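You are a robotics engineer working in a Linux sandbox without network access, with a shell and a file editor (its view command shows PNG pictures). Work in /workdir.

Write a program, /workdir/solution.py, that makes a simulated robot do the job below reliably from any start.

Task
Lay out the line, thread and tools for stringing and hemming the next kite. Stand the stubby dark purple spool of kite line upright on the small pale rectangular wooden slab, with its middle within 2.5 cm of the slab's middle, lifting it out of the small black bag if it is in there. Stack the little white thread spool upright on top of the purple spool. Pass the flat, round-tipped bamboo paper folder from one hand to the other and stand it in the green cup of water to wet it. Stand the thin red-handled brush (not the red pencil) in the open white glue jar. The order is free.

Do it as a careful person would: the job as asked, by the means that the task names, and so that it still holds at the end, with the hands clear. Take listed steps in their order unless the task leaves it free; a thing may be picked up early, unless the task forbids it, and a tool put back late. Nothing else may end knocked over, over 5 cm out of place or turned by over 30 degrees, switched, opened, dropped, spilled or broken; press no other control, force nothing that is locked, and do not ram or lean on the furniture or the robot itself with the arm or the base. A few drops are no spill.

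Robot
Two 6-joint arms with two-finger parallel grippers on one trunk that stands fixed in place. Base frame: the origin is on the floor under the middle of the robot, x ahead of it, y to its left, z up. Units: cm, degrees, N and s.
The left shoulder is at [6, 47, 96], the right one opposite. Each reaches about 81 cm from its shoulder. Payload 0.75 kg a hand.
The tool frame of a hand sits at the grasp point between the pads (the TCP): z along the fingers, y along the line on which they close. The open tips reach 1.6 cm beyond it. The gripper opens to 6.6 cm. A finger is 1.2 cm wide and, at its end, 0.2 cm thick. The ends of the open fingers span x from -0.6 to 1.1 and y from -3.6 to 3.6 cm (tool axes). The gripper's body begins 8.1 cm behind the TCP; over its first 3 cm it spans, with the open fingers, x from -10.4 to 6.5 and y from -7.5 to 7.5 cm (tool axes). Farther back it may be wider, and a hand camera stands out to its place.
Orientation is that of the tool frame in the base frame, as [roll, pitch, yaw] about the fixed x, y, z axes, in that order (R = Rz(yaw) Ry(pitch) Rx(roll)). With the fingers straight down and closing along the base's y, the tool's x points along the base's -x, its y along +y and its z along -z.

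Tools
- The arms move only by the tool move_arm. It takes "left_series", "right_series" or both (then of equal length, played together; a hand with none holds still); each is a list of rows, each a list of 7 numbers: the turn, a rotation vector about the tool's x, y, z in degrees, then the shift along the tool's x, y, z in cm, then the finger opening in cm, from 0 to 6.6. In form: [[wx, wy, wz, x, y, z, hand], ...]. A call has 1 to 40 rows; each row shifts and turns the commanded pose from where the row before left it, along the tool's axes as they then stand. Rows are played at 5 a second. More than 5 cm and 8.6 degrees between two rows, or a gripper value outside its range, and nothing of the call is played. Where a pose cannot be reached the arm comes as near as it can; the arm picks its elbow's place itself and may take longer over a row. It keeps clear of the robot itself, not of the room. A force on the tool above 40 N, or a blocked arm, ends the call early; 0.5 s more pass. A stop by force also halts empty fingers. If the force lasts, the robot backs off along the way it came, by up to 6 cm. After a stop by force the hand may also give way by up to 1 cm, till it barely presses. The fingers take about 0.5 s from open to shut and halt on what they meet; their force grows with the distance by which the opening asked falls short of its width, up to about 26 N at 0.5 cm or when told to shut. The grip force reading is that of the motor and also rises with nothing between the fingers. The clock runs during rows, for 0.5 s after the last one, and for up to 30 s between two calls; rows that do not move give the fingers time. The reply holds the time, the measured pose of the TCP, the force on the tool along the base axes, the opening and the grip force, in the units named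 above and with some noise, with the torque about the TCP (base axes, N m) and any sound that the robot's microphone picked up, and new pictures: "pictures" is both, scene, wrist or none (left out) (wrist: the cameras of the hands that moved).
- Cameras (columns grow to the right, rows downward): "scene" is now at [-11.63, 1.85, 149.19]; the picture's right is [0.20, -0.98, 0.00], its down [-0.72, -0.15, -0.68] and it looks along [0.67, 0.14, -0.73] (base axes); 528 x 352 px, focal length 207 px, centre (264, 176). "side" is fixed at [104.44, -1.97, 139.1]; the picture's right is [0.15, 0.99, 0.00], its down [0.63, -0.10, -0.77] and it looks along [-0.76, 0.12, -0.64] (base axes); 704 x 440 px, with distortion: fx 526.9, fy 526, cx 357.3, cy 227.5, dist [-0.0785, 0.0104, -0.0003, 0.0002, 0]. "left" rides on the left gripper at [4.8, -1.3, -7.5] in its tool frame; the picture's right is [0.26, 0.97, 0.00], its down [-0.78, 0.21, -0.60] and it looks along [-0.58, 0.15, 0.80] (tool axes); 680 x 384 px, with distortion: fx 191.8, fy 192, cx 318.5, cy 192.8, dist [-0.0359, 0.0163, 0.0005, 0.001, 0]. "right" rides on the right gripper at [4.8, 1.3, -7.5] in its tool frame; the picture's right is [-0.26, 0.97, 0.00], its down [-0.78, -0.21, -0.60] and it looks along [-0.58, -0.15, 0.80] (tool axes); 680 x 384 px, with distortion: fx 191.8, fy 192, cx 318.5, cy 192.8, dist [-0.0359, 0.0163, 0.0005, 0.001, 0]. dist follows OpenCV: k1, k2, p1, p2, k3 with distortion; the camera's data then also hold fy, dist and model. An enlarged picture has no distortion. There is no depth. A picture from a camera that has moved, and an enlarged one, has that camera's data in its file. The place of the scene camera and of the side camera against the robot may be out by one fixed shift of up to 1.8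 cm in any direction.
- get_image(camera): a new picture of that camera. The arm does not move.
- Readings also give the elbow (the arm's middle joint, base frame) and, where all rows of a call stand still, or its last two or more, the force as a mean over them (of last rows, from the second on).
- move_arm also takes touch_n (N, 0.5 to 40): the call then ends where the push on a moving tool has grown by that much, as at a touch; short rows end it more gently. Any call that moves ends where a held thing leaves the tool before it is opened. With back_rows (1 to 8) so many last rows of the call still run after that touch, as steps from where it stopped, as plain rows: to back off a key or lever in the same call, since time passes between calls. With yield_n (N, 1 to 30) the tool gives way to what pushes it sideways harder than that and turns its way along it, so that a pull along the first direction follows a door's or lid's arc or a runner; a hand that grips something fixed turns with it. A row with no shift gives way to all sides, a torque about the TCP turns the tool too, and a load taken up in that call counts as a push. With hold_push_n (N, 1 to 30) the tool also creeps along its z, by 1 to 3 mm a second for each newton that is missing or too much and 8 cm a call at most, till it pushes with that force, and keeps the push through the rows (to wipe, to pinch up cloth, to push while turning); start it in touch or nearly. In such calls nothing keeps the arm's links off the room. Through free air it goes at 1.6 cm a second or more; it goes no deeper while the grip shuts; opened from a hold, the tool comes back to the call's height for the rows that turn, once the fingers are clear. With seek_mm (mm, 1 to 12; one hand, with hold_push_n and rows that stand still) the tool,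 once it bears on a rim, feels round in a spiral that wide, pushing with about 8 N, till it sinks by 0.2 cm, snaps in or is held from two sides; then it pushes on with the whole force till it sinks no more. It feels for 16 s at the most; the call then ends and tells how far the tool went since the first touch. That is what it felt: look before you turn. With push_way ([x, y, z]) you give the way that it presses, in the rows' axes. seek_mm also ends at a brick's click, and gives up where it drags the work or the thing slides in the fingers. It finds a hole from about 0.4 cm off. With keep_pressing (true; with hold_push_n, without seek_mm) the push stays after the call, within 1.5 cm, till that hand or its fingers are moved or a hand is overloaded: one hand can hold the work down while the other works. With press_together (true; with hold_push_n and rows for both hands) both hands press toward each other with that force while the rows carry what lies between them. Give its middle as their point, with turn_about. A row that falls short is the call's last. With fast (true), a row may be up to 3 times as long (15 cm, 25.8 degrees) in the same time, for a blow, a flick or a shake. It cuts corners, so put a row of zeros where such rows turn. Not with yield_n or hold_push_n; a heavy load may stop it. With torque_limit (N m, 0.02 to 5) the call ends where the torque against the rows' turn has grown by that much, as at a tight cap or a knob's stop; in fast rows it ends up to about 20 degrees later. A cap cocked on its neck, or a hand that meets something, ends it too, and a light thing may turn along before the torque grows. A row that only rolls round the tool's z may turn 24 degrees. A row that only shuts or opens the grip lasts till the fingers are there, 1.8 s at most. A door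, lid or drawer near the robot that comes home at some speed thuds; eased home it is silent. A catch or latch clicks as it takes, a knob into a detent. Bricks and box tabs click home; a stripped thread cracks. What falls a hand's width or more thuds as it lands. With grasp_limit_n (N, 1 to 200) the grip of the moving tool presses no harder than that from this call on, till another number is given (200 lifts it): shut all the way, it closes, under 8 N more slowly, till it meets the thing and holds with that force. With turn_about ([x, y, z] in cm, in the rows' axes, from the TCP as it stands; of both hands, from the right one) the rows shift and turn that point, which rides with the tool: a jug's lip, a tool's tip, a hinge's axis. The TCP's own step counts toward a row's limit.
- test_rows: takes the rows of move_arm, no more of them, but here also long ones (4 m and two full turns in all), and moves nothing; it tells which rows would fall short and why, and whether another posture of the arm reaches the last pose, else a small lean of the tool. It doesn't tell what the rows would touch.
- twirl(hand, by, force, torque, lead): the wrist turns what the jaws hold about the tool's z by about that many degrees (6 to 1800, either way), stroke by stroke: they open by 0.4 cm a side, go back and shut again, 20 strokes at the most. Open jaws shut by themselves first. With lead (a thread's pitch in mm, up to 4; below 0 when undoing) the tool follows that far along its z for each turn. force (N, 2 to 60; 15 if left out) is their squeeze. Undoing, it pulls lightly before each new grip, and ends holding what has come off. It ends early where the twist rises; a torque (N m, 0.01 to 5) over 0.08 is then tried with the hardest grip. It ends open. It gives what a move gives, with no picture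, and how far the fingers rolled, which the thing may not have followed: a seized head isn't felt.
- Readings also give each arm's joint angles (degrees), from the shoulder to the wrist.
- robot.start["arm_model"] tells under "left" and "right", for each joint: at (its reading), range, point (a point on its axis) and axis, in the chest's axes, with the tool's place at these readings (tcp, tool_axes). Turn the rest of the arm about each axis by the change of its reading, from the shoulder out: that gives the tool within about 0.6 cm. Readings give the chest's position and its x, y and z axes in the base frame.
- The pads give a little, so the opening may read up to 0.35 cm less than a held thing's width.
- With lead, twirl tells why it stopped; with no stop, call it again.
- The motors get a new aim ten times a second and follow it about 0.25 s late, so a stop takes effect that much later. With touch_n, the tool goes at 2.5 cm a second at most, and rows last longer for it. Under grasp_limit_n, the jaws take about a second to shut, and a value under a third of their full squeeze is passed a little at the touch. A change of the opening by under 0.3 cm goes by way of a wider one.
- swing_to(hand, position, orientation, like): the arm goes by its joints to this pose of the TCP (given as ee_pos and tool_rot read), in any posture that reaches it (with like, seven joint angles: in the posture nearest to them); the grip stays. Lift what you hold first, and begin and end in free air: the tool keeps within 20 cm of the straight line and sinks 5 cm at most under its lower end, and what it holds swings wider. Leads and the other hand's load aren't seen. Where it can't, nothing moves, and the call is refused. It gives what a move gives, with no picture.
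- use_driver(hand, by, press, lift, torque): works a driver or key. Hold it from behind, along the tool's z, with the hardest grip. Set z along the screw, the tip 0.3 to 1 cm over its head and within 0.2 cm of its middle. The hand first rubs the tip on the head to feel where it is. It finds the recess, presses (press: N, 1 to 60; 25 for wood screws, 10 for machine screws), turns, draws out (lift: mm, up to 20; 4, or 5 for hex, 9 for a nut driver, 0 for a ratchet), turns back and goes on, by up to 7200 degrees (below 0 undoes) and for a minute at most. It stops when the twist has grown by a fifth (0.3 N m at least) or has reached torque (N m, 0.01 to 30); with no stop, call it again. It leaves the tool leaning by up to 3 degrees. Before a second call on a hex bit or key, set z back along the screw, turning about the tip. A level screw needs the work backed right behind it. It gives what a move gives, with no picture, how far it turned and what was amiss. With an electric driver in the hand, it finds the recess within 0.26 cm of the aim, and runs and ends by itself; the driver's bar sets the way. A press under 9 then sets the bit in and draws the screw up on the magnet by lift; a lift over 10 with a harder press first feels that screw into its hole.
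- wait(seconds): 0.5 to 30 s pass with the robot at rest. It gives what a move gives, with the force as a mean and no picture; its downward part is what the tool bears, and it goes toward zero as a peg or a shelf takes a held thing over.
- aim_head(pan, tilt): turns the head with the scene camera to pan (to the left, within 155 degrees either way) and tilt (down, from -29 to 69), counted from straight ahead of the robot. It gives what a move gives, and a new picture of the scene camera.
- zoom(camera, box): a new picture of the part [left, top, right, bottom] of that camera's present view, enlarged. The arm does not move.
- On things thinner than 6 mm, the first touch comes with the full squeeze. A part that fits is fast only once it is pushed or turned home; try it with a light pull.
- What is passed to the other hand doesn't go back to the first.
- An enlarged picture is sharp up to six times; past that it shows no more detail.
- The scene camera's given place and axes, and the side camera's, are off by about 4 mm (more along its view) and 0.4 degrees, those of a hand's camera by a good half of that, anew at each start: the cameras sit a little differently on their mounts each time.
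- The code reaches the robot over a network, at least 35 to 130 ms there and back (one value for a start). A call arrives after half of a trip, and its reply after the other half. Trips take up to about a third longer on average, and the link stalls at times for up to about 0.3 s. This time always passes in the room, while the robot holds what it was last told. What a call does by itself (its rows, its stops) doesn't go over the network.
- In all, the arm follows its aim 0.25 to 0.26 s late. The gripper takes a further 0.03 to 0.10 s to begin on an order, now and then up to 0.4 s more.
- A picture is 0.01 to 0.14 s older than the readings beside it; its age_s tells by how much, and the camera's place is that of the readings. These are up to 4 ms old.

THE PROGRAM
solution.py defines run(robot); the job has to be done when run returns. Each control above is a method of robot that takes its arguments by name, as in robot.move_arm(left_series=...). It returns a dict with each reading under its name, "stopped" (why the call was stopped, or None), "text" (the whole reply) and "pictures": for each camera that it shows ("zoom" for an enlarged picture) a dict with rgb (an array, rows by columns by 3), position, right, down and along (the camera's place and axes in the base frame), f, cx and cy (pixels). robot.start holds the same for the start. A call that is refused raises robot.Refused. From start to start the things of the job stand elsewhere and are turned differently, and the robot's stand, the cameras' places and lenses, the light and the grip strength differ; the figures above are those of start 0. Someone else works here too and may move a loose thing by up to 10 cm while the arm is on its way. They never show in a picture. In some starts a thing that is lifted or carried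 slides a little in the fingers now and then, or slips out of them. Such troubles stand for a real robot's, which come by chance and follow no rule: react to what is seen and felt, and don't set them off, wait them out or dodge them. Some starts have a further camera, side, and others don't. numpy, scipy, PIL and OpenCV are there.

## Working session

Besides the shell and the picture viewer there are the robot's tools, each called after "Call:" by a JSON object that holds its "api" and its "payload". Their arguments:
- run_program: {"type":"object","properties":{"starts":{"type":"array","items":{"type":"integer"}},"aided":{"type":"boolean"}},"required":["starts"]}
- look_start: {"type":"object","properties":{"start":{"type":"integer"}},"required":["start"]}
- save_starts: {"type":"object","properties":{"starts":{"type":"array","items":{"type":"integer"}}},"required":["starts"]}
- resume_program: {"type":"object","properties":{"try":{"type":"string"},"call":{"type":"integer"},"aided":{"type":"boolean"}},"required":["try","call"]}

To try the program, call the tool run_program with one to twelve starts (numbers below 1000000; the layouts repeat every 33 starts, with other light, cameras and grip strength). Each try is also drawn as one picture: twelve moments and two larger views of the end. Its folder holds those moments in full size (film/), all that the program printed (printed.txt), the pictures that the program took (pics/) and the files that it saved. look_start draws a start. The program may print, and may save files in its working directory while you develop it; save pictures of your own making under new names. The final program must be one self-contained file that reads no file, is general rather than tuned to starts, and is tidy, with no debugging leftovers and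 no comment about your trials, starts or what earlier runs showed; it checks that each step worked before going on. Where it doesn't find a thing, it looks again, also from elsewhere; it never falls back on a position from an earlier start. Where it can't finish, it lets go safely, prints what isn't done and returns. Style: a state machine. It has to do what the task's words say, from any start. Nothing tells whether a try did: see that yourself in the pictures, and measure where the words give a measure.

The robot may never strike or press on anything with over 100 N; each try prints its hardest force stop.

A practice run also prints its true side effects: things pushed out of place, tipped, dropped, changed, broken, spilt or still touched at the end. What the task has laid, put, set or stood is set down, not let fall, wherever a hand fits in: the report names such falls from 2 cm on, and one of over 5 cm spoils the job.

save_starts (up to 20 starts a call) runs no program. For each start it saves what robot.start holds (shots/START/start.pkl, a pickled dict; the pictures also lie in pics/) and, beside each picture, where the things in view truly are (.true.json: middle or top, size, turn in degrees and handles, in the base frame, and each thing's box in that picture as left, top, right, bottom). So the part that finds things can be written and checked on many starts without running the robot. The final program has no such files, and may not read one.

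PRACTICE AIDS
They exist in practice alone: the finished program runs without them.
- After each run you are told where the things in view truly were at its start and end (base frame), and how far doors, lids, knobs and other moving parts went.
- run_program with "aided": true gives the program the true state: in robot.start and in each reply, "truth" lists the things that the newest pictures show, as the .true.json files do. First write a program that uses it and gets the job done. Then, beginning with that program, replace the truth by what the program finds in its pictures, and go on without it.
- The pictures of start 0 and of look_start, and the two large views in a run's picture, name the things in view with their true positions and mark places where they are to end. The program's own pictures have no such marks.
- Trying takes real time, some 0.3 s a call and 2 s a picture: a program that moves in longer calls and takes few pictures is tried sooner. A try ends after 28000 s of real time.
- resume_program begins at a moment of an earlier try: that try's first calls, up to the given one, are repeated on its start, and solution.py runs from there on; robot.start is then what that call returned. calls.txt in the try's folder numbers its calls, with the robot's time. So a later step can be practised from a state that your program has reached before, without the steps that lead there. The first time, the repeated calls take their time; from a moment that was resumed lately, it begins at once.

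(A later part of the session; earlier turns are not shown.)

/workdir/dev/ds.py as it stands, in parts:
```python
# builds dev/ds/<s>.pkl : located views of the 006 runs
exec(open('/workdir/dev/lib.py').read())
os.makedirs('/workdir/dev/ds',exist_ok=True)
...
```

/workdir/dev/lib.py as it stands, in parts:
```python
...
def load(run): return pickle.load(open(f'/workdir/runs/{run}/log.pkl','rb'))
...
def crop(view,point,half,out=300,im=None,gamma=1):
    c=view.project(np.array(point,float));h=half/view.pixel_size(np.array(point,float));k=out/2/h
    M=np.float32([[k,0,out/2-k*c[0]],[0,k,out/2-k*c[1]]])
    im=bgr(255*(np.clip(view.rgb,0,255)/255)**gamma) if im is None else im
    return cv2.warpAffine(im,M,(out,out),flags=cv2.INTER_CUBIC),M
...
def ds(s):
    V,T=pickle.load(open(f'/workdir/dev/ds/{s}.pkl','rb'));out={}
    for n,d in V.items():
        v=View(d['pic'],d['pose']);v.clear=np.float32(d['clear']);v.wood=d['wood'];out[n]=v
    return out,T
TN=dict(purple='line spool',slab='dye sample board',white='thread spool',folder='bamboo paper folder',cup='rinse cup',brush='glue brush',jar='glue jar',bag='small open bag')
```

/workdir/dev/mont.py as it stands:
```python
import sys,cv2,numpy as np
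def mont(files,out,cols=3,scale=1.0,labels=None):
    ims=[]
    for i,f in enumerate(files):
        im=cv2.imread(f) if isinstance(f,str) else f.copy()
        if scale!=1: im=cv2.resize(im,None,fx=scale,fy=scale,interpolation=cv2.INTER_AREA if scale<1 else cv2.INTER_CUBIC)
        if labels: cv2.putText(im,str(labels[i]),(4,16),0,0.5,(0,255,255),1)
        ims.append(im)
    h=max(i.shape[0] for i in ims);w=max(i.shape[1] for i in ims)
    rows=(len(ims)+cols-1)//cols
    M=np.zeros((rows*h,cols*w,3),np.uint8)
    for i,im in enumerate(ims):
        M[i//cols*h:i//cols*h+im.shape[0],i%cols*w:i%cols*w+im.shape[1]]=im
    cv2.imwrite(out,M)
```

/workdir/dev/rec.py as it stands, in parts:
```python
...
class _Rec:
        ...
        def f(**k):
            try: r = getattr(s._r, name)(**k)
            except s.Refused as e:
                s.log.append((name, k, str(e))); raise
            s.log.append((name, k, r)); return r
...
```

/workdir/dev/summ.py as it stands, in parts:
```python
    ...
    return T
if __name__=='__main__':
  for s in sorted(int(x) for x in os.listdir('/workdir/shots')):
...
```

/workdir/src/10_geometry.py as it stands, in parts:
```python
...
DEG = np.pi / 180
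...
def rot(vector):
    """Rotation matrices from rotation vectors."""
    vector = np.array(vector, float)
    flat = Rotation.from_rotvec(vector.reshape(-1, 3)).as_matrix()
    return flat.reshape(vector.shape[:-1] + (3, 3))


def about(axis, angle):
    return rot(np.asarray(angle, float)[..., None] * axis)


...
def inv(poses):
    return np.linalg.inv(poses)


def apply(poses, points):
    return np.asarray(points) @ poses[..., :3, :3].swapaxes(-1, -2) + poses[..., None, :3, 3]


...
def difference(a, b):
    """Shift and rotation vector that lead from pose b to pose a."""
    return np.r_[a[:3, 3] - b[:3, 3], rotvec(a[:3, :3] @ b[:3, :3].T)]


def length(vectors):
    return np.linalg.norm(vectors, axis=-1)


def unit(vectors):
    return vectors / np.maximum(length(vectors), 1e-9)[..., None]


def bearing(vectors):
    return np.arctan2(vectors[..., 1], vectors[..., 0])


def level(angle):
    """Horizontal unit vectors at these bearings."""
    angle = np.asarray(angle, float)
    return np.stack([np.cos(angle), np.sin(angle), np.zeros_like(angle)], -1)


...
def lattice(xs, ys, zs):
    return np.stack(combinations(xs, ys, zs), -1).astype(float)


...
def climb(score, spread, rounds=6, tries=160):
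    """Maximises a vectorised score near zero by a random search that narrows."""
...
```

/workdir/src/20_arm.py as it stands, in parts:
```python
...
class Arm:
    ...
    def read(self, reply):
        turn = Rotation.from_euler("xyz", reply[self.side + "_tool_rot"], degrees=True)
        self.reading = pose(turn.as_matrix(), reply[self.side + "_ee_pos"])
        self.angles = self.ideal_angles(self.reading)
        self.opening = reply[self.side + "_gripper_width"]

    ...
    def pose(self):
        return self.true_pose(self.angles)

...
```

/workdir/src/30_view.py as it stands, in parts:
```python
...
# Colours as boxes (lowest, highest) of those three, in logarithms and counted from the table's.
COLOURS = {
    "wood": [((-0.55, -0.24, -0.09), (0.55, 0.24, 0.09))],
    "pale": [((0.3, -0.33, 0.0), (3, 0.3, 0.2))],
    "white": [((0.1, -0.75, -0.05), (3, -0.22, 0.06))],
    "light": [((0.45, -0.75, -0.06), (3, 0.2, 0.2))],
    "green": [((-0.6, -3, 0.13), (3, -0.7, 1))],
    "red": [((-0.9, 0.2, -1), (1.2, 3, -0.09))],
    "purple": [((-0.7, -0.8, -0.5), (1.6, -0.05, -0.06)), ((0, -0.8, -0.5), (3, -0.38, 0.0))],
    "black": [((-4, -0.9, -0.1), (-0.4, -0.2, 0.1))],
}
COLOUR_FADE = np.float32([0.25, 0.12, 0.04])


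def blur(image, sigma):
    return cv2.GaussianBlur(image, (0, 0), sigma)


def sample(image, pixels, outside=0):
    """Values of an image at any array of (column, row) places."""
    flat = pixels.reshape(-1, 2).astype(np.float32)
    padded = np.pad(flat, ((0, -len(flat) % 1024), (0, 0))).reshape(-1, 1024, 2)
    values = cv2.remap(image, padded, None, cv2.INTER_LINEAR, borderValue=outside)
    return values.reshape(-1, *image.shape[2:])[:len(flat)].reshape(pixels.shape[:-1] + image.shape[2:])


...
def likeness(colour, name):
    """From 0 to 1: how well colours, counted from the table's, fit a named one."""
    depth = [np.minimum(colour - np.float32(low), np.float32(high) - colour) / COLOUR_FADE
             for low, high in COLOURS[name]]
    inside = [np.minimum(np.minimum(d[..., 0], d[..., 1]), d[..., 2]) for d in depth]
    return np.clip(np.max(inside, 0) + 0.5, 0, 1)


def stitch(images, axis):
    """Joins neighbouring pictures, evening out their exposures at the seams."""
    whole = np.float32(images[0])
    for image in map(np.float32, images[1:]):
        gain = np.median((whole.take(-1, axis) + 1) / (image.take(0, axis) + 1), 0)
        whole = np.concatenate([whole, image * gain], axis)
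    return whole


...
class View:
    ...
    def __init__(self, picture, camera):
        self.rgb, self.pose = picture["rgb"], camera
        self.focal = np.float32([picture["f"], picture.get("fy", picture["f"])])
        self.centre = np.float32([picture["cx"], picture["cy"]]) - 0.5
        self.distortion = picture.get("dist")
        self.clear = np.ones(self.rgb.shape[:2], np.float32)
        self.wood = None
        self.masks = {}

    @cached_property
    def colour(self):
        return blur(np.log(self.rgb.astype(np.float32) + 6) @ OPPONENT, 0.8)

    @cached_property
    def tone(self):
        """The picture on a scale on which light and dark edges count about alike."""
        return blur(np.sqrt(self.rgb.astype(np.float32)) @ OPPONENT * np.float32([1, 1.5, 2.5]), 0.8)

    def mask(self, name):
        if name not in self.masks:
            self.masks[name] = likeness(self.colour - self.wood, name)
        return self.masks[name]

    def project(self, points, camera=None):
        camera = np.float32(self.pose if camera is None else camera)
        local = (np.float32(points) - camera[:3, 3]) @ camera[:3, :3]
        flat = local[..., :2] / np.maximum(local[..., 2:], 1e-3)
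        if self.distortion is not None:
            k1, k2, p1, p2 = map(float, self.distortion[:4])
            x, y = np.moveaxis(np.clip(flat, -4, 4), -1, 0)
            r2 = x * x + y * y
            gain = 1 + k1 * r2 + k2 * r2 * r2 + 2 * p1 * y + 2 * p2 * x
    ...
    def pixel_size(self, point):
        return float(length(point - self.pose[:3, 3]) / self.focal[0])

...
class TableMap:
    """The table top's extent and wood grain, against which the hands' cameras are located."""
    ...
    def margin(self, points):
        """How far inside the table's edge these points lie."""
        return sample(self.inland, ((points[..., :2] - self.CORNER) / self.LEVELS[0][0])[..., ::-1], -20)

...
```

View /tmp/a.png

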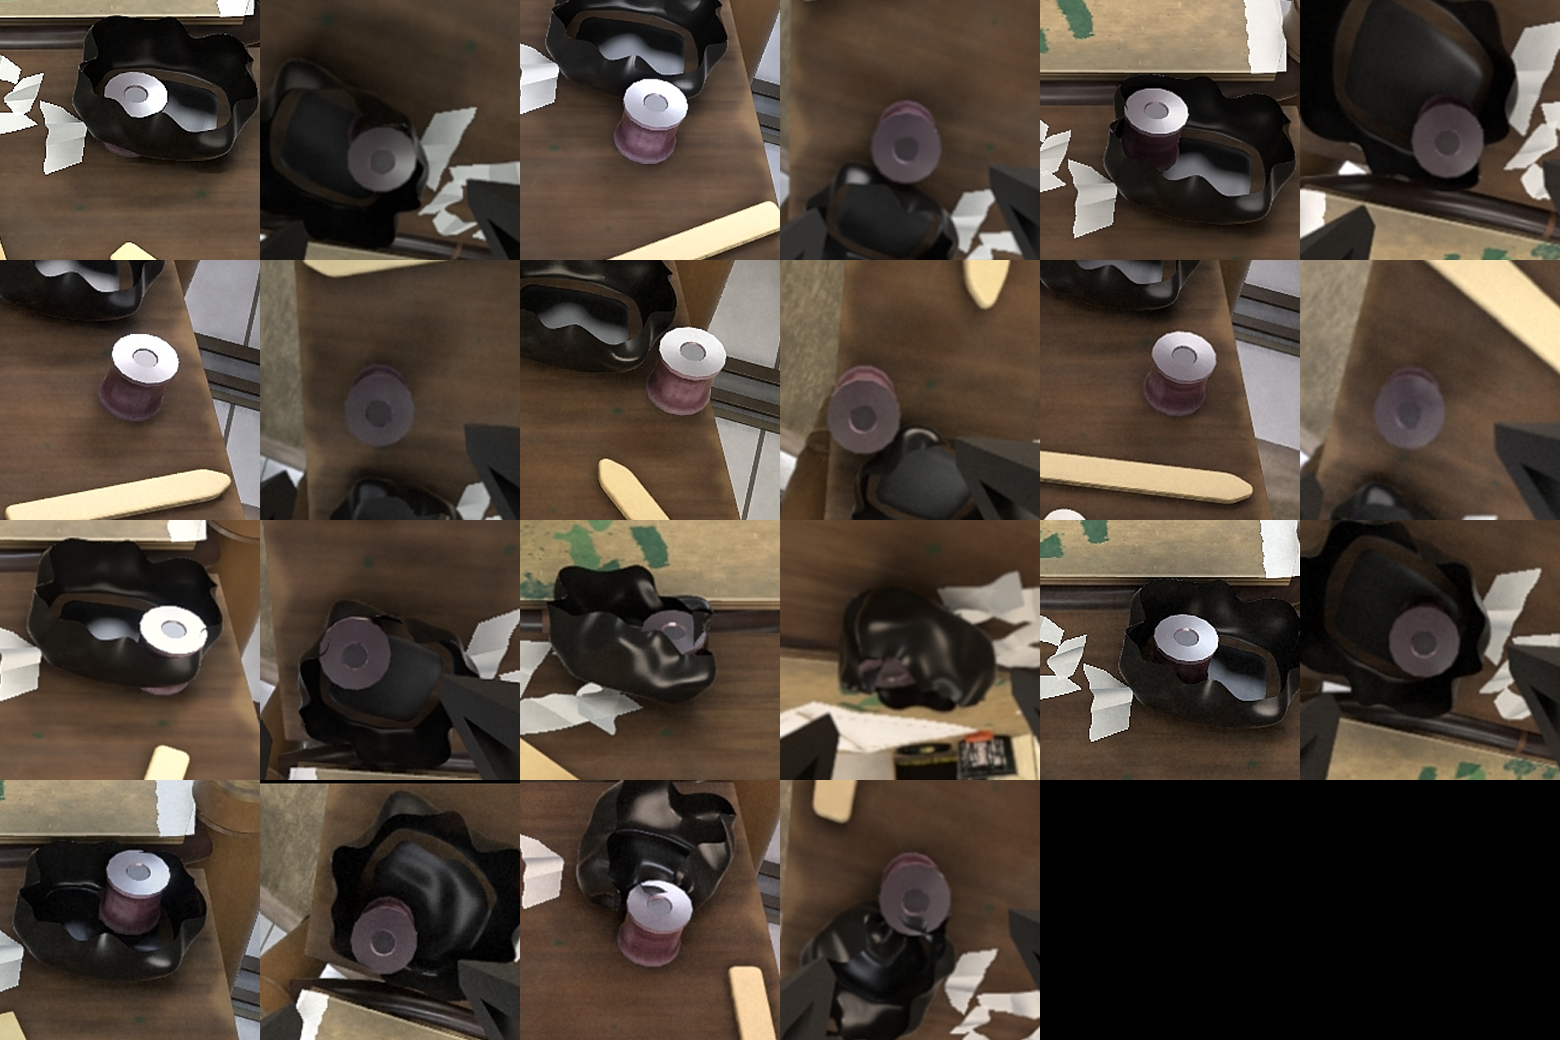

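```bash
cd /workdir && python3 - <<'E'
p='src/30_view.py';s=open(p).read()
s=s.replace('''        self.masks = {}
''','''        self.masks, self.softened = {}, {}
''')
s=s.replace('''    def mask(self, name):''','''    @cached_property
    def sharp_edges(self):
        """Cosine and sine of twice each edge's direction, scaled by how plain the edge is."""
        gx, gy = [cv2.Scharr(self.tone, -1, dx, 1 - dx, scale=1 / 32) for dx in (1, 0)]
        xx, yy, xy = [product @ np.ones(3, np.float32) for product in (gx * gx, gy * gy, gx * gy)]
        return np.dstack([yy - xx, -2 * xy]) * (self.clear / (blur(xx + yy, 2) + 0.01))[..., None]

    def edges(self, softness):
        """The edges, spread over about this many pixels."""
        softness = round(softness)
        if softness and softness not in self.softened:
            self.softened[softness] = blur(self.sharp_edges, softness) * float(np.hypot(1, softness / 1.3))
        return self.softened.get(softness, self.sharp_edges)

    def mask(self, name):''')
open(p,'w').write(s)
E
cat > src/50_things.py <<'E'
# ---------------------------------------------------------------- the things

def turned(*profile):
    """Corners of a round body, from its (radius, z) pairs."""
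    return np.vstack([level(np.arange(40) * 9 * DEG) * radius + Z * z for radius, z in profile])


def spool_parts(flange, waist, hole, height, colour):
    parts = [(turned((waist, -height / 2), (waist, height / 2)), colour, 0.6)]
    for end in (-height / 2, height / 2):
        parts += [(turned((flange, end)), colour, 1), (turned((hole, end * 1.001)), None, 1)]
    return parts


def folder_parts():
    half = np.array([[0, 1.05, 7.45], [0, 1.05, -5.7], [0, 0.8, -6.6], [0, 0.3, -7.4]])
    faces = [np.vstack([half, half * [1, -1, 1]]) + X * x for x in (-0.33, 0.33)]
    return [(faces[0], "pale", 1), (faces[1], "pale", 1)]


class Edge:
    """The outline of one convex part of a thing in one view."""

    def __init__(self, view, at, corners, colour, weight, nearer):
        self.view, self.colour = view, colour
        pixels = view.project(apply(at, corners))
        order = cv2.convexHull(pixels, returnPoints=False)[:, 0]
        self.hull, loop = pixels[order], corners[np.r_[order, order[0]]]
        run = np.r_[0, np.cumsum(length(np.diff(loop, axis=0)))]
        count = int(np.clip(run[-1] * 2.5, 10, 60))
        marks = (np.arange(count) + 0.5) * run[-1] / count
        points, ahead = [np.stack([np.interp(marks + step, run, c) for c in loop.T], 1) for step in (-0.03, 0.03)]
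        shown = [all(cv2.pointPolygonTest(edge.hull, pixel.tolist(), True) < -1 for edge in nearer)
                 for pixel in view.project(apply(at, points))]
        self.points, self.ahead = np.float32(points[shown]), np.float32(ahead[shown])
        self.pixel = view.pixel_size(at[:3, 3])
        self.weight = weight * run[-1] / count

    def evidence(self, poses, softness):
        """For each pose: the length of outline that the view confirms, and that it could show."""
        pixels, ahead = [self.view.project(apply(np.float32(poses), p)) for p in (self.points, self.ahead)]
        x, y = np.moveaxis(unit(ahead - pixels), -1, 0)
        edges = sample(self.view.edges(softness / self.pixel), pixels)
        seen = np.tanh(np.maximum(edges[..., 0] * (x * x - y * y) + edges[..., 1] * 2 * x * y, -0.3))
        if self.colour:
            inward = np.stack([-y, x], -1) * max(2, 1.2 * softness / self.pixel)
            seen *= 0.3 + 0.7 * sample(self.view.mask(self.colour), pixels + inward)
        return self.weight * np.array([seen.sum(-1), sample(self.view.clear, pixels).sum(-1)])


class Thing:
    """A thing of known shape. Its frame is at its middle, with z up when it stands."""

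    def __init__(self, name, parts, stances):
        self.name, self.parts, self.stances = name, parts, stances
        self.corners = np.vstack([corners for corners, _, _ in parts])
        self.half = np.abs(self.corners).max(0)
        self.pose = None

    def matcher(self, views, at):
        """A function that tells, from 0 to 1, how well poses near this one fit the views."""
        edges = []
        for view in views:
            nearer = []
            for part in sorted(self.parts, key=lambda part: view.pixel_size(apply(at, part[0]).mean(0))):
                nearer.append(Edge(view, at, *part, nearer))
            edges += [edge for edge in nearer if len(edge.points)]
        whole = sum(edge.weight * len(edge.points) for edge in edges) / len(views)

        def match(poses, softness=0):
            confirmed, open_to_view = sum(edge.evidence(poses, softness) for edge in edges)
            return confirmed / np.maximum(open_to_view, (open_to_view + whole) / 2)

        return match

    def fit(self, views, guess, spread, pivot=None, softness=0.2):
        """The best pose near a guess, and its match. The spread is along and about the pivot's axes."""
        pivot = pose(place=guess[:3, 3]) if pivot is None else pivot
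        match, best = self.matcher(views, guess), np.zeros(6)

        def moved(steps):
            return pivot @ pose(rot((steps * spread)[..., 3:]), (steps * spread)[..., :3]) @ inv(pivot) @ guess

        for soft, reach, rounds in ((softness, 1, 3), (0, 0.3, 4)):
            best = best + climb(lambda e: match(moved(best + e), soft) - 0.004 * ((best + e) ** 2).sum(-1),
                                reach * (np.array(spread) > 0), rounds)
        return float(match(moved(best))), moved(best)

    def find(self, views, ground):
        """The best match and pose of the thing at rest on any of these points of the ground."""
        view, trials = views[0], []
        for stance in self.stances:
            places = ground - Z * (self.corners @ stance[2]).min()
            places = places[sample(view.mask(self.parts[0][1]), view.project(places)) > 0.3]
            if len(places):
                poses = pose(stance, places)
                scores = self.matcher([view], pose(stance, np.median(places, 0)))(poses, 0.25)
                for _ in range(4):
                    best = scores.argmax()
                    trials.append((scores[best], poses[best]))
                    scores[length(places - places[best]) < 1.5] = -1
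        trials = sorted(trials, key=lambda trial: -trial[0])[:8]
        fits = [self.fit(views, guess, [0.3, 0.3, 0, 0, 0, 0.3 / self.half.max()]) for _, guess in trials]
        return max(fits, key=lambda found: found[0], default=(0, None))


def make_things():
    def lying(step, span=360):
        return list(about(Z, np.arange(0, span, step) * DEG) @ about(Y, 90 * DEG))

    upright = [np.eye(3)]
    slab = [(lattice([-5.5, 5.5], [-8, 8], [0.45]), "pale", 1), (lattice([-5.5, 5.5], [-8, 8], [-0.45]), None, 0.3)]
    cup = [(turned((3.1, -4.25), (3.85, 4.25)), "green", 1), (turned((3.8, 4.25)), "green", 1)]
    jar = [(turned((3.0, -4.6), (3.38, -4.2), (3.38, 2.0), (2.8, 3.0)), "light", 1),
           (turned((2.8, 4.55)), "light", 0.6), (turned((2.4, 4.6)), None, 0.6)]
    brush = [(turned((0.35, -4.7), (0.28, 8.65)), "red", 1),
             (np.vstack([lattice([-0.3, 0.3], [-0.5, 0.5], [-4.7]), lattice([-0.2, 0.2], [-0.62, 0.62], [-8.65])]), "light", 1.5)]
    return (Thing("slab", slab, about(Z, np.arange(0, 180, 4) * DEG)),
            Thing("cup", cup, upright),
            Thing("glue jar", jar, upright),
            Thing("purple spool", spool_parts(2.1, 1.85, 0.8, 4.0, "purple"), upright + lying(15, 180)),
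            Thing("white spool", spool_parts(1.4, 1.25, 0.33, 4.3, "white"), upright + lying(15, 180)),
            Thing("paper folder", folder_parts(), lying(5)),
            Thing("brush", brush, lying(5)))


E
cat > dev/tfind.py <<'E'
exec(open('/workdir/dev/lib.py').read())
TH=dict(zip(['slab','cup','jar','purple','white','folder','brush'],make_things()))
def draw(th,view,at,half,out=260):
    im,M=crop(view,at[:3,3],half,out,gamma=.8);nearer=[]
    for part in sorted(th.parts,key=lambda part:view.pixel_size(apply(at,part[0]).mean(0))):
        e=Edge(view,at,*part,nearer);nearer.append(e)
        for p in view.project(apply(at,e.points)): cv2.circle(im,tuple(np.int32((M@np.r_[p,1])*16)),14,(0,255,0),-1,cv2.LINE_AA,4)
    return im
def similarity(A,B):
    a=A[:,0]+1j*A[:,1];b=B[:,0]+1j*B[:,1];k=np.polyfit(a,b,1);return k,b-np.polyval(k,a)
if __name__=='__main__':
  F={}
  for s in range(99,110):
    V,T=ds(s);tm=TableMap(V['scene']);g=tm.layers[0][0].reshape(-1,3);g=g[tm.margin(g)>0]
    t=time.time();R={n:th.find([V['scene']],g) for n,th in TH.items()};F[s]=R
    A=np.array([T[TN[n]]['centre'] for n in TH]);B=np.array([R[n][1][:3,3] for n in TH]);ok=length(A-B)<4
    k,_=similarity(A[ok],B[ok]);r=B[:,0]+1j*B[:,1]-np.polyval(k,A[:,0]+1j*A[:,1])
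    print(s,'%.1fs sc %.3f'%(time.time()-t,abs(k[0])),*['%s %.2f (%.2f %.2f)'%(n[:3],R[n][0],e.real,e.imag) for n,e in zip(TH,r)],[round((bearing(-R[n][1][:3,2])/DEG-T[TN[n]]['yaw']+180)%360-180) for n in('folder','brush')])
  pickle.dump(F,open('/tmp/F.pkl','wb'))
E
python3 dev/tfind.py
```

```text
99 6.2s sc 1.012 sla 0.93 (-0.06 0.02) cup 0.69 (0.05 -0.01) jar 0.64 (0.04 -0.01) pur 0.51 (0.09 -0.00) whi 0.87 (-0.07 0.03) fol 0.74 (-0.00 0.06) bru 0.79 (-0.05 -0.10) [0, 0]
100 8.0s sc 1.002 sla 0.94 (0.02 -0.01) cup 0.74 (0.06 -0.00) jar 0.69 (0.05 -0.00) pur 0.87 (-0.07 0.05) whi 0.81 (0.05 -0.05) fol 0.78 (0.05 0.01) bru 0.82 (-0.16 0.01) [0, 0]
101 9.6s sc 1.000 sla 0.96 (-0.05 -0.04) cup 0.83 (0.03 0.03) jar 0.70 (-0.02 0.00) pur 0.53 (-0.03 -0.04) whi 0.83 (0.00 -0.07) fol 0.82 (0.04 0.07) bru 0.89 (0.03 0.05) [0, 0]
102 5.5s sc 1.011 sla 0.92 (-0.06 -0.01) cup 0.76 (0.03 -0.00) jar 0.67 (-0.03 -0.01) pur 0.82 (-0.01 -0.03) whi 0.84 (0.02 -0.02) fol 0.82 (0.05 0.02) bru 0.80 (-0.00 0.06) [0, 1]
103 8.3s sc 1.024 sla 0.68 (0.01 0.09) cup 0.61 (-0.02 0.05) jar 0.73 (0.08 -0.02) pur 0.35 (-0.15 0.10) whi 0.73 (-0.01 -0.07) fol 0.78 (0.12 -0.11) bru 0.85 (-0.03 -0.04) [0, 0]
104 7.3s sc 1.004 sla 0.96 (-0.03 -0.02) cup 0.85 (-0.01 0.03) jar 0.83 (-0.05 -0.04) pur 0.82 (-0.02 -0.05) whi 0.84 (0.01 0.00) fol 0.78 (0.05 0.04) bru 0.82 (0.04 0.04) [0, 0]
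105 6.7s sc 1.002 sla 0.96 (-0.06 0.02) cup 0.82 (0.01 0.05) jar 0.79 (-0.05 -0.03) pur 0.64 (-0.03 0.02) whi 0.82 (0.03 -0.00) fol 0.85 (0.05 -0.06) bru 0.86 (0.04 0.00) [-1, 0]
106 5.1s sc 1.000 sla 0.89 (0.01 0.02) cup 0.86 (0.06 0.04) jar 0.80 (-0.03 -0.07) pur 0.37 (-19.43 -14.57) whi 0.84 (-0.04 0.08) fol 0.92 (0.09 -0.07) bru 0.88 (-0.10 -0.00) [-1, 0]
107 11.9s sc 1.004 sla 0.93 (-0.01 -0.03) cup 0.85 (0.07 -0.00) jar 0.81 (-0.02 -0.05) pur 0.53 (0.03 -0.02) whi 0.68 (0.06 0.05) fol 0.74 (0.03 0.00) bru 0.79 (-0.17 0.04) [0, 0]
108 9.0s sc 1.000 sla 0.97 (-0.06 0.03) cup 0.85 (-0.04 0.01) jar 0.79 (0.05 0.01) pur 0.75 (-0.05 -0.04) whi 0.76 (-0.01 0.02) fol 0.79 (0.09 0.00) bru 0.90 (0.02 -0.03) [0, 0]
109 11.1s sc 1.005 sla 0.94 (-0.05 -0.01) cup 0.77 (0.00 0.03) jar 0.78 (0.02 0.01) pur 0.79 (-0.01 0.03) whi 0.78 (-0.01 0.00) fol 0.87 (0.02 -0.02) bru 0.84 (0.03 -0.03) [0, 0]
```

```bash
cd /workdir && python3 - <<'E'
__name__='x';exec(open('/workdir/dev/tfind.py').read())
F=pickle.load(open('/tmp/F.pkl','rb'));ims=[];lab=[]
V,T=ds(104)
for n,h in(('cup',7),('jar',7),('purple',4),('white',4),('folder',8.5),('brush',9.5)):
    ims.append(draw(TH[n],V['scene'],F[104][n][1],h,300));lab.append(n)
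for n,h in(('cup',9),('jar',8),('purple',4),('white',4),('folder',9.5),('brush',10.5)):
    m,P=TH[n].fit([V[n]],F[104][n][1],[.3,.3,0,0,0,.03]);d=difference(P,F[104][n][1])
    ims.append(draw(TH[n],V[n],P,h,300));lab.append('%.2f %.2f %.2f'%(m,d[0],d[1]))
for s in(99,101,103,106,107,105):
    V,T=ds(s);ims.append(draw(TH['purple'],V['scene'],F[s]['purple'][1],5,300));lab.append(s)
mont(ims,'/tmp/a.png',6,labels=lab)
E
```

```text
(no output)
```

View /tmp/a.png

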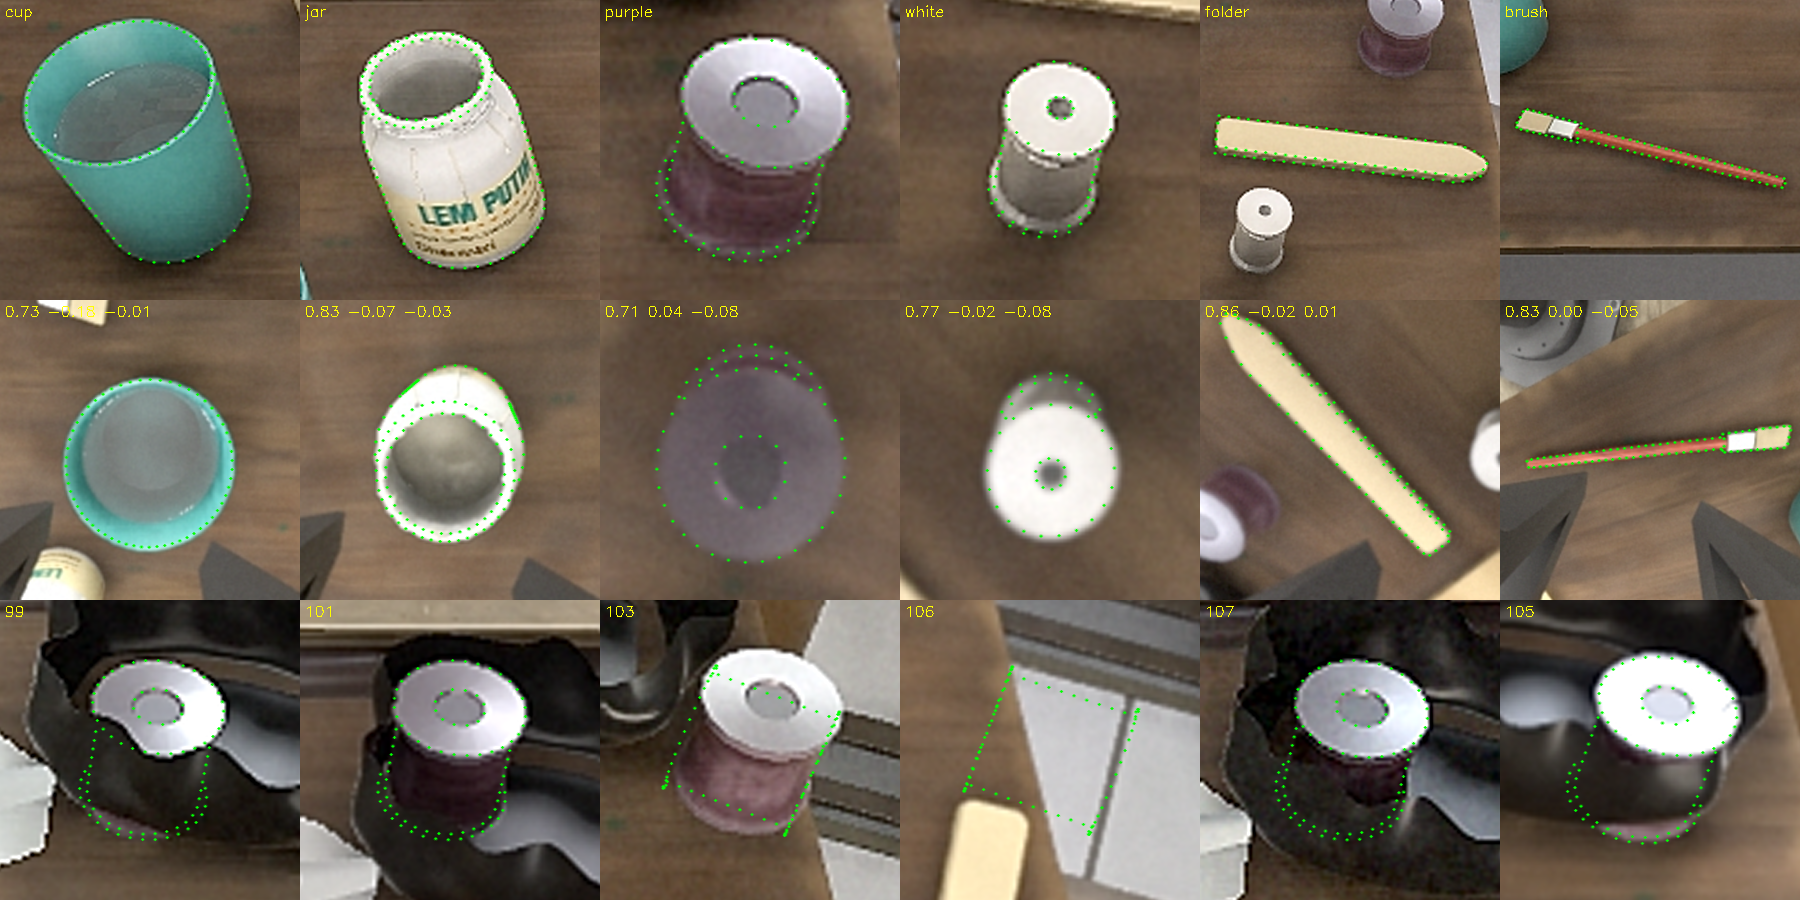

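```bash
cd /workdir && python3 - <<'E'
__name__='x';exec(open('/workdir/dev/tfind.py').read())
F=pickle.load(open('/tmp/F.pkl','rb'));S={};G={}
for s in range(99,110):
    V,T=ds(s);R=F[s];N=[n for n in TH if n!='purple']
    k,_=similarity(np.array([T[TN[n]]['centre'] for n in N]),np.array([R[n][1][:3,3] for n in N]))
    c=T['line spool']['centre'];z=np.polyval(k,c[0]+1j*c[1]);P={n:R[n][1] for n in N};P['purple']=pose(place=[z.real,z.imag,73.8]);G[s]=(P,k)
    for n,th in TH.items():
        for vn,v in(('scene',V['scene']),('wrist',V[n])):
            nearer=[];at=P[n]
            for i,part in sorted(enumerate(th.parts),key=lambda part:v.pixel_size(apply(at,part[1][0]).mean(0))):
                e=Edge(v,at,*part,nearer);nearer.append(e)
                if len(e.points)<4 or not e.colour:continue
                px,ah=[v.project(apply(at,p)) for p in(e.points,e.ahead)];x,y=unit(ah-px).T;q=px+2*np.c_[-y,x]
                ok=sample(v.clear,q)>.99
                if ok.sum()>3:S.setdefault((n,i,vn),[]).append(np.median(sample(v.colour,q)[ok]-v.wood,0))
    c=T['small open bag']['centre'];z=np.polyval(k,c[0]+1j*c[1]);pts=np.array([z.real,z.imag,73])+lattice(np.arange(-4,4.1,.5),np.arange(-4,4.1,.5),[0])
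    for vn,v in(('scene',V['scene']),('wrist',V['right'])):
        q=v.project(pts);S.setdefault(('bag',0,vn),[]).append(np.median(sample(v.colour,q)-v.wood,0))
pickle.dump(G,open('/workdir/dev/ds/G.pkl','wb'))
for k,a in sorted(S.items()):print(k,np.min(a,0),np.median(a,0),np.max(a,0))
print(np.hstack([S['purple',0,'scene'],S['purple',3,'scene'],S['purple',3,'wrist']]))
E
```

```text
('bag', 0, 'scene') [-1.07 -0.47 -0.04] [-0.92 -0.39 -0.03] [-0.55 -0.34 -0.01]
('bag', 0, 'wrist') [-1.18 -0.43 -0.04] [-0.60 -0.38 -0.02] [-0.22 -0.34 -0.01]
('brush', 0, 'scene') [ 0.18  0.37 -0.27] [ 0.39  0.45 -0.26] [ 0.57  0.55 -0.24]
('brush', 0, 'wrist') [ 0.05  0.33 -0.27] [ 0.24  0.51 -0.25] [ 0.34  0.57 -0.24]
('brush', 1, 'scene') [ 0.76 -0.37  0.01] [ 0.88 -0.19  0.05] [ 1.01 -0.16  0.06]
('brush', 1, 'wrist') [ 0.54 -0.41  0.01] [ 0.76 -0.22  0.02] [ 0.89 -0.12  0.06]
('cup', 0, 'scene') [-0.07 -0.95  0.23] [ 0.19 -0.91  0.28] [ 0.41 -0.76  0.29]
('cup', 0, 'wrist') [ 0.27 -0.89  0.13] [ 0.39 -0.83  0.16] [ 0.52 -0.79  0.18]
('cup', 1, 'scene') [ 0.25 -1.05  0.26] [ 0.42 -1.03  0.29] [ 0.56 -0.96  0.32]
('cup', 1, 'wrist') [ 0.26 -1.13  0.31] [ 0.43 -1.09  0.33] [ 0.52 -1.02  0.35]
('folder', 0, 'scene') [ 1.00 -0.23  0.04] [ 1.04 -0.19  0.06] [ 1.07 -0.13  0.07]
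('folder', 0, 'wrist') [ 0.83 -0.15  0.06] [ 0.91 -0.13  0.06] [ 1.00 -0.11  0.06]
('folder', 1, 'scene') [ 0.28 -0.12  0.06] [ 0.53 -0.04  0.07] [ 0.70  0.07  0.09]
('folder', 1, 'wrist') [ 0.53 -0.14  0.06] [ 0.86 -0.11  0.06] [ 1.03 -0.08  0.07]
('jar', 0, 'scene') [ 0.40 -0.34  0.02] [ 0.77 -0.31  0.04] [ 1.05 -0.20  0.05]
('jar', 0, 'wrist') [ 0.59 -0.61 -0.03] [ 0.91 -0.43  0.01] [ 1.10 -0.31  0.06]
('jar', 1, 'scene') [ 0.92 -0.56 -0.02] [ 1.16 -0.47 -0.00] [ 1.26 -0.42  0.01]
('jar', 1, 'wrist') [ 0.91 -0.57 -0.02] [ 1.02 -0.47 -0.00] [ 1.15 -0.41  0.01]
('purple', 0, 'scene') [-1.20 -0.38 -0.27] [-0.49 -0.28 -0.21] [ 0.06 -0.20 -0.01]
('purple', 0, 'wrist') [-1.21 -0.34 -0.21] [-0.70 -0.29 -0.17] [ 0.20 -0.15 -0.01]
('purple', 1, 'scene') [-1.11 -0.36 -0.21] [-0.42 -0.32 -0.15] [ 0.12 -0.24 -0.02]
('purple', 1, 'wrist') [-1.27 -0.31 -0.25] [-0.78 -0.26 -0.18] [ 0.13 -0.23 -0.01]
('purple', 3, 'scene') [ 0.14 -0.66 -0.07] [ 0.91 -0.55 -0.05] [ 1.37 -0.48 -0.03]
('purple', 3, 'wrist') [-0.28 -0.44 -0.10] [ 0.02 -0.41 -0.09] [ 0.22 -0.37 -0.04]
('slab', 0, 'scene') [ 0.83 -0.03  0.07] [ 0.91 -0.01  0.07] [ 0.95  0.02  0.08]
('slab', 0, 'wrist') [ 0.59  0.00  0.07] [ 0.76  0.02  0.08] [ 0.90  0.04  0.08]
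('white', 0, 'scene') [-0.06 -0.39 -0.00] [ 0.37 -0.34  0.01] [ 0.96 -0.31  0.02]
('white', 0, 'wrist') [ 0.34 -0.40 -0.00] [ 0.57 -0.38 -0.00] [ 1.06 -0.33  0.01]
('white', 1, 'scene') [ 0.04 -0.38 -0.00] [ 0.29 -0.36  0.00] [ 0.84 -0.32  0.01]
('white', 1, 'wrist') [ 0.25 -0.46 -0.00] [ 0.44 -0.37 -0.00] [ 0.87 -0.34  0.01]
('white', 3, 'scene') [ 1.05 -0.54 -0.02] [ 1.14 -0.46 -0.00] [ 1.24 -0.42  0.01]
('white', 3, 'wrist') [ 0.83 -0.46 -0.00] [ 1.03 -0.42 -0.00] [ 1.08 -0.40  0.00]
[[-1.12 -0.23 -0.01  0.74 -0.51 -0.04  0.06 -0.42 -0.07]
 [-0.10 -0.24 -0.26  1.10 -0.54 -0.03  0.02 -0.39 -0.10]
 [-1.20 -0.22 -0.21  0.76 -0.55 -0.06 -0.10 -0.40 -0.09]
 [-0.41 -0.20 -0.23  1.37 -0.53 -0.03  0.02 -0.38 -0.07]
 [ 0.06 -0.28 -0.21  1.12 -0.62 -0.04  0.05 -0.41 -0.10]
 [-0.25 -0.21 -0.22  0.83 -0.55 -0.06  0.10 -0.37 -0.08]
 [-0.93 -0.29 -0.04  1.30 -0.61 -0.03  0.03 -0.42 -0.09]
 [-0.49 -0.38 -0.01  0.14 -0.48 -0.07 -0.28 -0.37 -0.04]
 [-1.07 -0.29 -0.05  0.91 -0.59 -0.05 -0.04 -0.41 -0.09]
 [-0.53 -0.28 -0.27  0.93 -0.63 -0.05 -0.27 -0.41 -0.10]
 [ 0.01 -0.28 -0.22  0.74 -0.66 -0.06  0.22 -0.44 -0.09]]
```

```bash
cd /workdir && python3 - <<'E'
p='src/30_view.py';s=open(p).read()
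a=s.index('COLOURS = {');b=s.index('COLOUR_FADE')
s=s[:a]+'''COLOURS = {
    "wood": ((-0.55, -0.24, -0.09), (0.55, 0.24, 0.09)),
    "pale": ((0.1, -0.36, 0.01), (3, 0.3, 0.2)),
    "white": ((-0.25, -0.7, -0.045), (3, -0.22, 0.05)),
    "light": ((0.2, -0.75, -0.06), (3, 0.1, 0.2)),
    "green": ((-0.6, -3, 0.08), (3, -0.6, 1)),
    "red": ((-0.9, 0.15, -1), (1.4, 3, -0.1)),
    "purple": ((-1.6, -0.7, -0.6), (1.2, 0, -0.065)),
    "mauve": ((-1.4, -0.85, -0.6), (3, -0.1, -0.015)),
    "black": ((-4, -0.7, -0.075), (-0.3, -0.12, 0.05)),
}
'''+s[b:]
a=s.index('    depth = [np.minimum(colour');b=s.index('def stitch')
s=s[:a]+'''    low, high = np.float32(COLOURS[name])
    depth = np.minimum(colour - low, high - colour) / COLOUR_FADE
    return np.clip(np.minimum(np.minimum(depth[..., 0], depth[..., 1]), depth[..., 2]) + 0.5, 0, 1)


'''+s[b:]
open(p,'w').write(s)
p='src/50_things.py';s=open(p).read()
s=s.replace('height, colour):','height, colour, end_colour):').replace('(turned((flange, end)), colour, 1)','(turned((flange, end)), end_colour, 1)')
s=s.replace('4.0, "purple")','4.0, "purple", "mauve")').replace('4.3, "white")','4.3, "white", "white")')
s=s.replace('self.weight = weight * run[-1] / count','self.weight = weight * run[-1] / count / self.pixel')
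s=s.replace('''        if self.colour:
            inward = np.stack([-y, x], -1) * max(2, 1.2 * softness / self.pixel)
            seen *= 0.3 + 0.7 * sample(self.view.mask(self.colour), pixels + inward)
        return self.weight * np.array([seen.sum(-1), sample(self.view.clear, pixels).sum(-1)])
''','''        inside = pixels + np.stack([-y, x], -1) * max(2, 0.8 * softness / self.pixel)
        if self.colour:
            seen *= 0.2 + 0.8 * sample(self.view.mask(self.colour), inside)
        uncovered = 1 - 0.8 * sample(self.view.mask("black"), inside)
        return self.weight * (np.array([seen, sample(self.view.clear, pixels)]) * uncovered).sum(-1)
''')
s=s.replace('''        edges = []
        for view in views:''','''        edges, whole = [], 0
        for view in views:''').replace('''        whole = sum(edge.weight * len(edge.points) for edge in edges) / len(views)
''','''            whole = max(whole, sum(edge.weight * len(edge.points) for edge in nearer))
''')
a=s.index('        view, trials = views[0], []');b=s.index('        fits = [')
s=s[:a]+'''        view, trials = views[0], []
        for stance in self.stances:
            poses = pose(stance, ground - Z * (self.corners @ stance[2]).min())
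            for point, colour in self.probes:
                poses = poses[sample(view.mask(colour), view.project(poses[:, :3, 3] + stance @ point)) > 0.2]
            if len(poses):
                scores = self.matcher([view], np.median(poses, 0))(poses, 0.25)
                trials += [(scores[i], poses[i]) for i in np.argsort(-scores)[:60]]
        guesses = []
        for _, trial in sorted(trials, key=lambda entry: -entry[0])[:400]:
            if len(guesses) < 6 and all(length((trial - g)[:3, 3]) + 1.5 * length((trial - g)[:3, 2]) > 1.5 for g in guesses):
                guesses.append(trial)
'''+s[b:]
s=s.replace('for _, guess in trials]','for guess in guesses]')
s=s.replace('def __init__(self, name, parts, stances):\n        self.name, self.parts, self.stances = name, parts, stances','def __init__(self, name, parts, probes, stances):\n        self.name, self.parts, self.probes, self.stances = name, parts, probes, stances')
a=s.index('    return (Thing("slab"')
s=s[:a]+'''    return (Thing("slab", slab, [(2 * X + 6 * Y, "pale")], about(Z, np.arange(0, 360, 8) * DEG)),
            Thing("cup", cup, [(-3 * Z, "green")], upright),
            Thing("glue jar", jar, [(0 * Z, "light")], upright),
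            Thing("purple spool", spool_parts(2.1, 1.85, 0.8, 4.0, "purple", "mauve"), [(1.9 * Z, "mauve")], upright + lying(15, 180)),
            Thing("white spool", spool_parts(1.4, 1.25, 0.33, 4.3, "white", "white"), [(0 * Z, "white")], upright + lying(15, 180)),
            Thing("paper folder", folder_parts(), [(5 * Z, "pale"), (-5 * Z, "pale")], lying(5)),
            Thing("brush", brush, [(-3 * Z, "red"), (3 * Z, "red")], lying(5)))


'''
open(p,'w').write(s)
E
cat > /tmp/t.py <<'E'
__name__='x';exec(open('/workdir/dev/tfind.py').read())
G=pickle.load(open('/workdir/dev/ds/G.pkl','rb'));tt={}
for s in range(99,110):
    V,T=ds(s);tm=TableMap(V['scene']);g=tm.layers[0][0].reshape(-1,3);g=g[tm.margin(g)>0];P,k=G[s];o=[]
    vs=[V[n] for n in('scene','left','right')]
    for n,th in TH.items():
        t=time.time();m,at=th.find(vs,g);tt[n]=tt.get(n,0)+time.time()-t
        m2,_=th.find(vs,g[length((g-P[n][:3,3])[:,:2])>th.half.max()*1.5+1])
        o.append('%s %.2f/%.2f(%.1f)'%(n[:3],m,m2,length((at-P[n])[:2,3])))
    e=[]
    for n in('slab','folder','brush'):
        sight=V['scene'].pose[:3,3]-P[n][:3,3];m,at=TH[n].fit(vs[:1],P[n],[.1,.1,3,0,0,0],pose(np.c_[X,Y,sight/sight[2]]),.1);e.append(at[2,3]-P[n][2,3]-(1-1/abs(k[0]))*sight[2])
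    print(s,*o,np.array(e))
print({n:round(t/11,2) for n,t in tt.items()})
E
python3 /tmp/t.py
```

```text
Traceback (most recent call last):
  File "/tmp/t.py", line 8, in <module>
    m2,_=th.find(vs,g[length((g-P[n][:3,3])[:,:2])>th.half.max()*1.5+1])
         ~~~~~~~^^^^^^^^^^^^^^^^^^^^^^^^^^^^^^^^^^^^^^^^^^^^^^^^^^^^^^^^
  File "/workdir/src/50_things.py", line 96, in find
    poses = poses[sample(view.mask(colour), view.project(poses[:, :3, 3] + stance @ point)) > 0.2]
                  ~~~~~~^^^^^^^^^^^^^^^^^^^^^^^^^^^^^^^^^^^^^^^^^^^^^^^^^^^^^^^^^^^^^^^^^^^
  File "/workdir/src/30_view.py", line 29, in sample
    values = cv2.remap(image, padded, None, cv2.INTER_LINEAR, borderValue=outside)
cv2.error: OpenCV(4.12.0) /io/opencv/modules/imgproc/src/imgwarp.cpp:1703: error: (-215:Assertion failed) !_map1.empty() in function 'remap'
```

```bash
cd /workdir && sed -i 's/((0, -len(flat) % 1024), (0, 0))/((0, 1024 - len(flat) % 1024), (0, 0))/' src/30_view.py && python3 /tmp/t.py
```

```text
99 sla 0.91/0.39(0.0) cup 0.75/0.08(0.0) jar 0.62/0.19(0.0) pur 0.59/0.48(0.1) whi 0.89/0.29(0.0) fol 0.82/0.54(0.0) bru 0.79/0.00(0.0) [-0.15 -1.96 -0.49]
100 sla 0.93/0.39(0.0) cup 0.79/0.06(0.0) jar 0.75/0.14(0.1) pur 0.76/0.30(0.1) whi 0.85/0.30(0.0) fol 0.81/0.56(0.0) bru 0.80/0.00(0.0) [-0.30 -1.66 -3.81]
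101 sla 0.93/0.41(0.0) cup 0.81/0.08(0.0) jar 0.71/0.17(0.0) pur 0.66/0.29(0.1) whi 0.86/0.35(0.0) fol 0.85/0.57(0.0) bru 0.80/0.00(0.0) [-0.24 -1.56 -0.30]
102 sla 0.91/0.42(0.0) cup 0.78/0.08(0.0) jar 0.72/0.18(0.0) pur 0.76/0.30(0.1) whi 0.86/0.23(0.0) fol 0.86/0.56(0.0) bru 0.79/0.00(0.0) [-0.37 -1.11 -0.71]
103 sla 0.73/0.43(0.3) cup 0.63/0.09(0.1) jar 0.69/0.21(0.0) pur 0.41/0.17(0.1) whi 0.85/0.29(0.0) fol 0.81/0.55(0.0) bru 0.79/0.00(0.3) [-0.24 -1.38 -0.81]
104 sla 0.92/0.40(0.0) cup 0.72/0.08(0.0) jar 0.74/0.18(0.0) pur 0.74/0.22(0.1) whi 0.88/0.33(0.0) fol 0.83/0.53(0.1) bru 0.82/0.00(0.0) [-0.21 -1.08 -1.12]
105 sla 0.94/0.34(0.0) cup 0.81/0.05(0.0) jar 0.79/0.17(0.0) pur 0.68/0.31(0.1) whi 0.86/0.29(0.0) fol 0.87/0.52(0.0) bru 0.72/0.00(0.0) [-0.14 -0.92 -0.13]
106 sla 0.87/0.31(0.0) cup 0.82/0.07(0.0) jar 0.80/0.22(0.1) pur 0.32/0.26(0.3) whi 0.82/0.30(0.0) fol 0.84/0.52(0.1) bru 0.75/0.00(0.0) [ 0.15 -0.70 -0.55]
107 sla 0.91/0.41(0.0) cup 0.83/0.08(0.0) jar 0.76/0.17(0.0) pur 0.68/0.44(0.1) whi 0.81/0.28(0.0) fol 0.82/0.54(0.0) bru 0.75/0.00(0.0) [-0.40 -1.20 -4.10]
108 sla 0.94/0.40(0.0) cup 0.78/0.08(0.0) jar 0.74/0.17(0.0) pur 0.67/0.27(0.1) whi 0.83/0.33(0.0) fol 0.81/0.55(0.1) bru 0.80/0.00(0.0) [-0.21 -1.33  0.07]
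109 sla 0.91/0.41(0.0) cup 0.79/0.09(0.0) jar 0.69/0.28(0.1) pur 0.71/0.29(0.0) whi 0.82/0.31(0.0) fol 0.83/0.61(0.0) bru 0.84/0.00(0.0) [ 0.06 -1.94  0.01]
{'slab': 6.3, 'cup': 0.29, 'jar': 0.69, 'purple': 1.4, 'white': 0.98, 'folder': 4.07, 'brush': 0.64}
```

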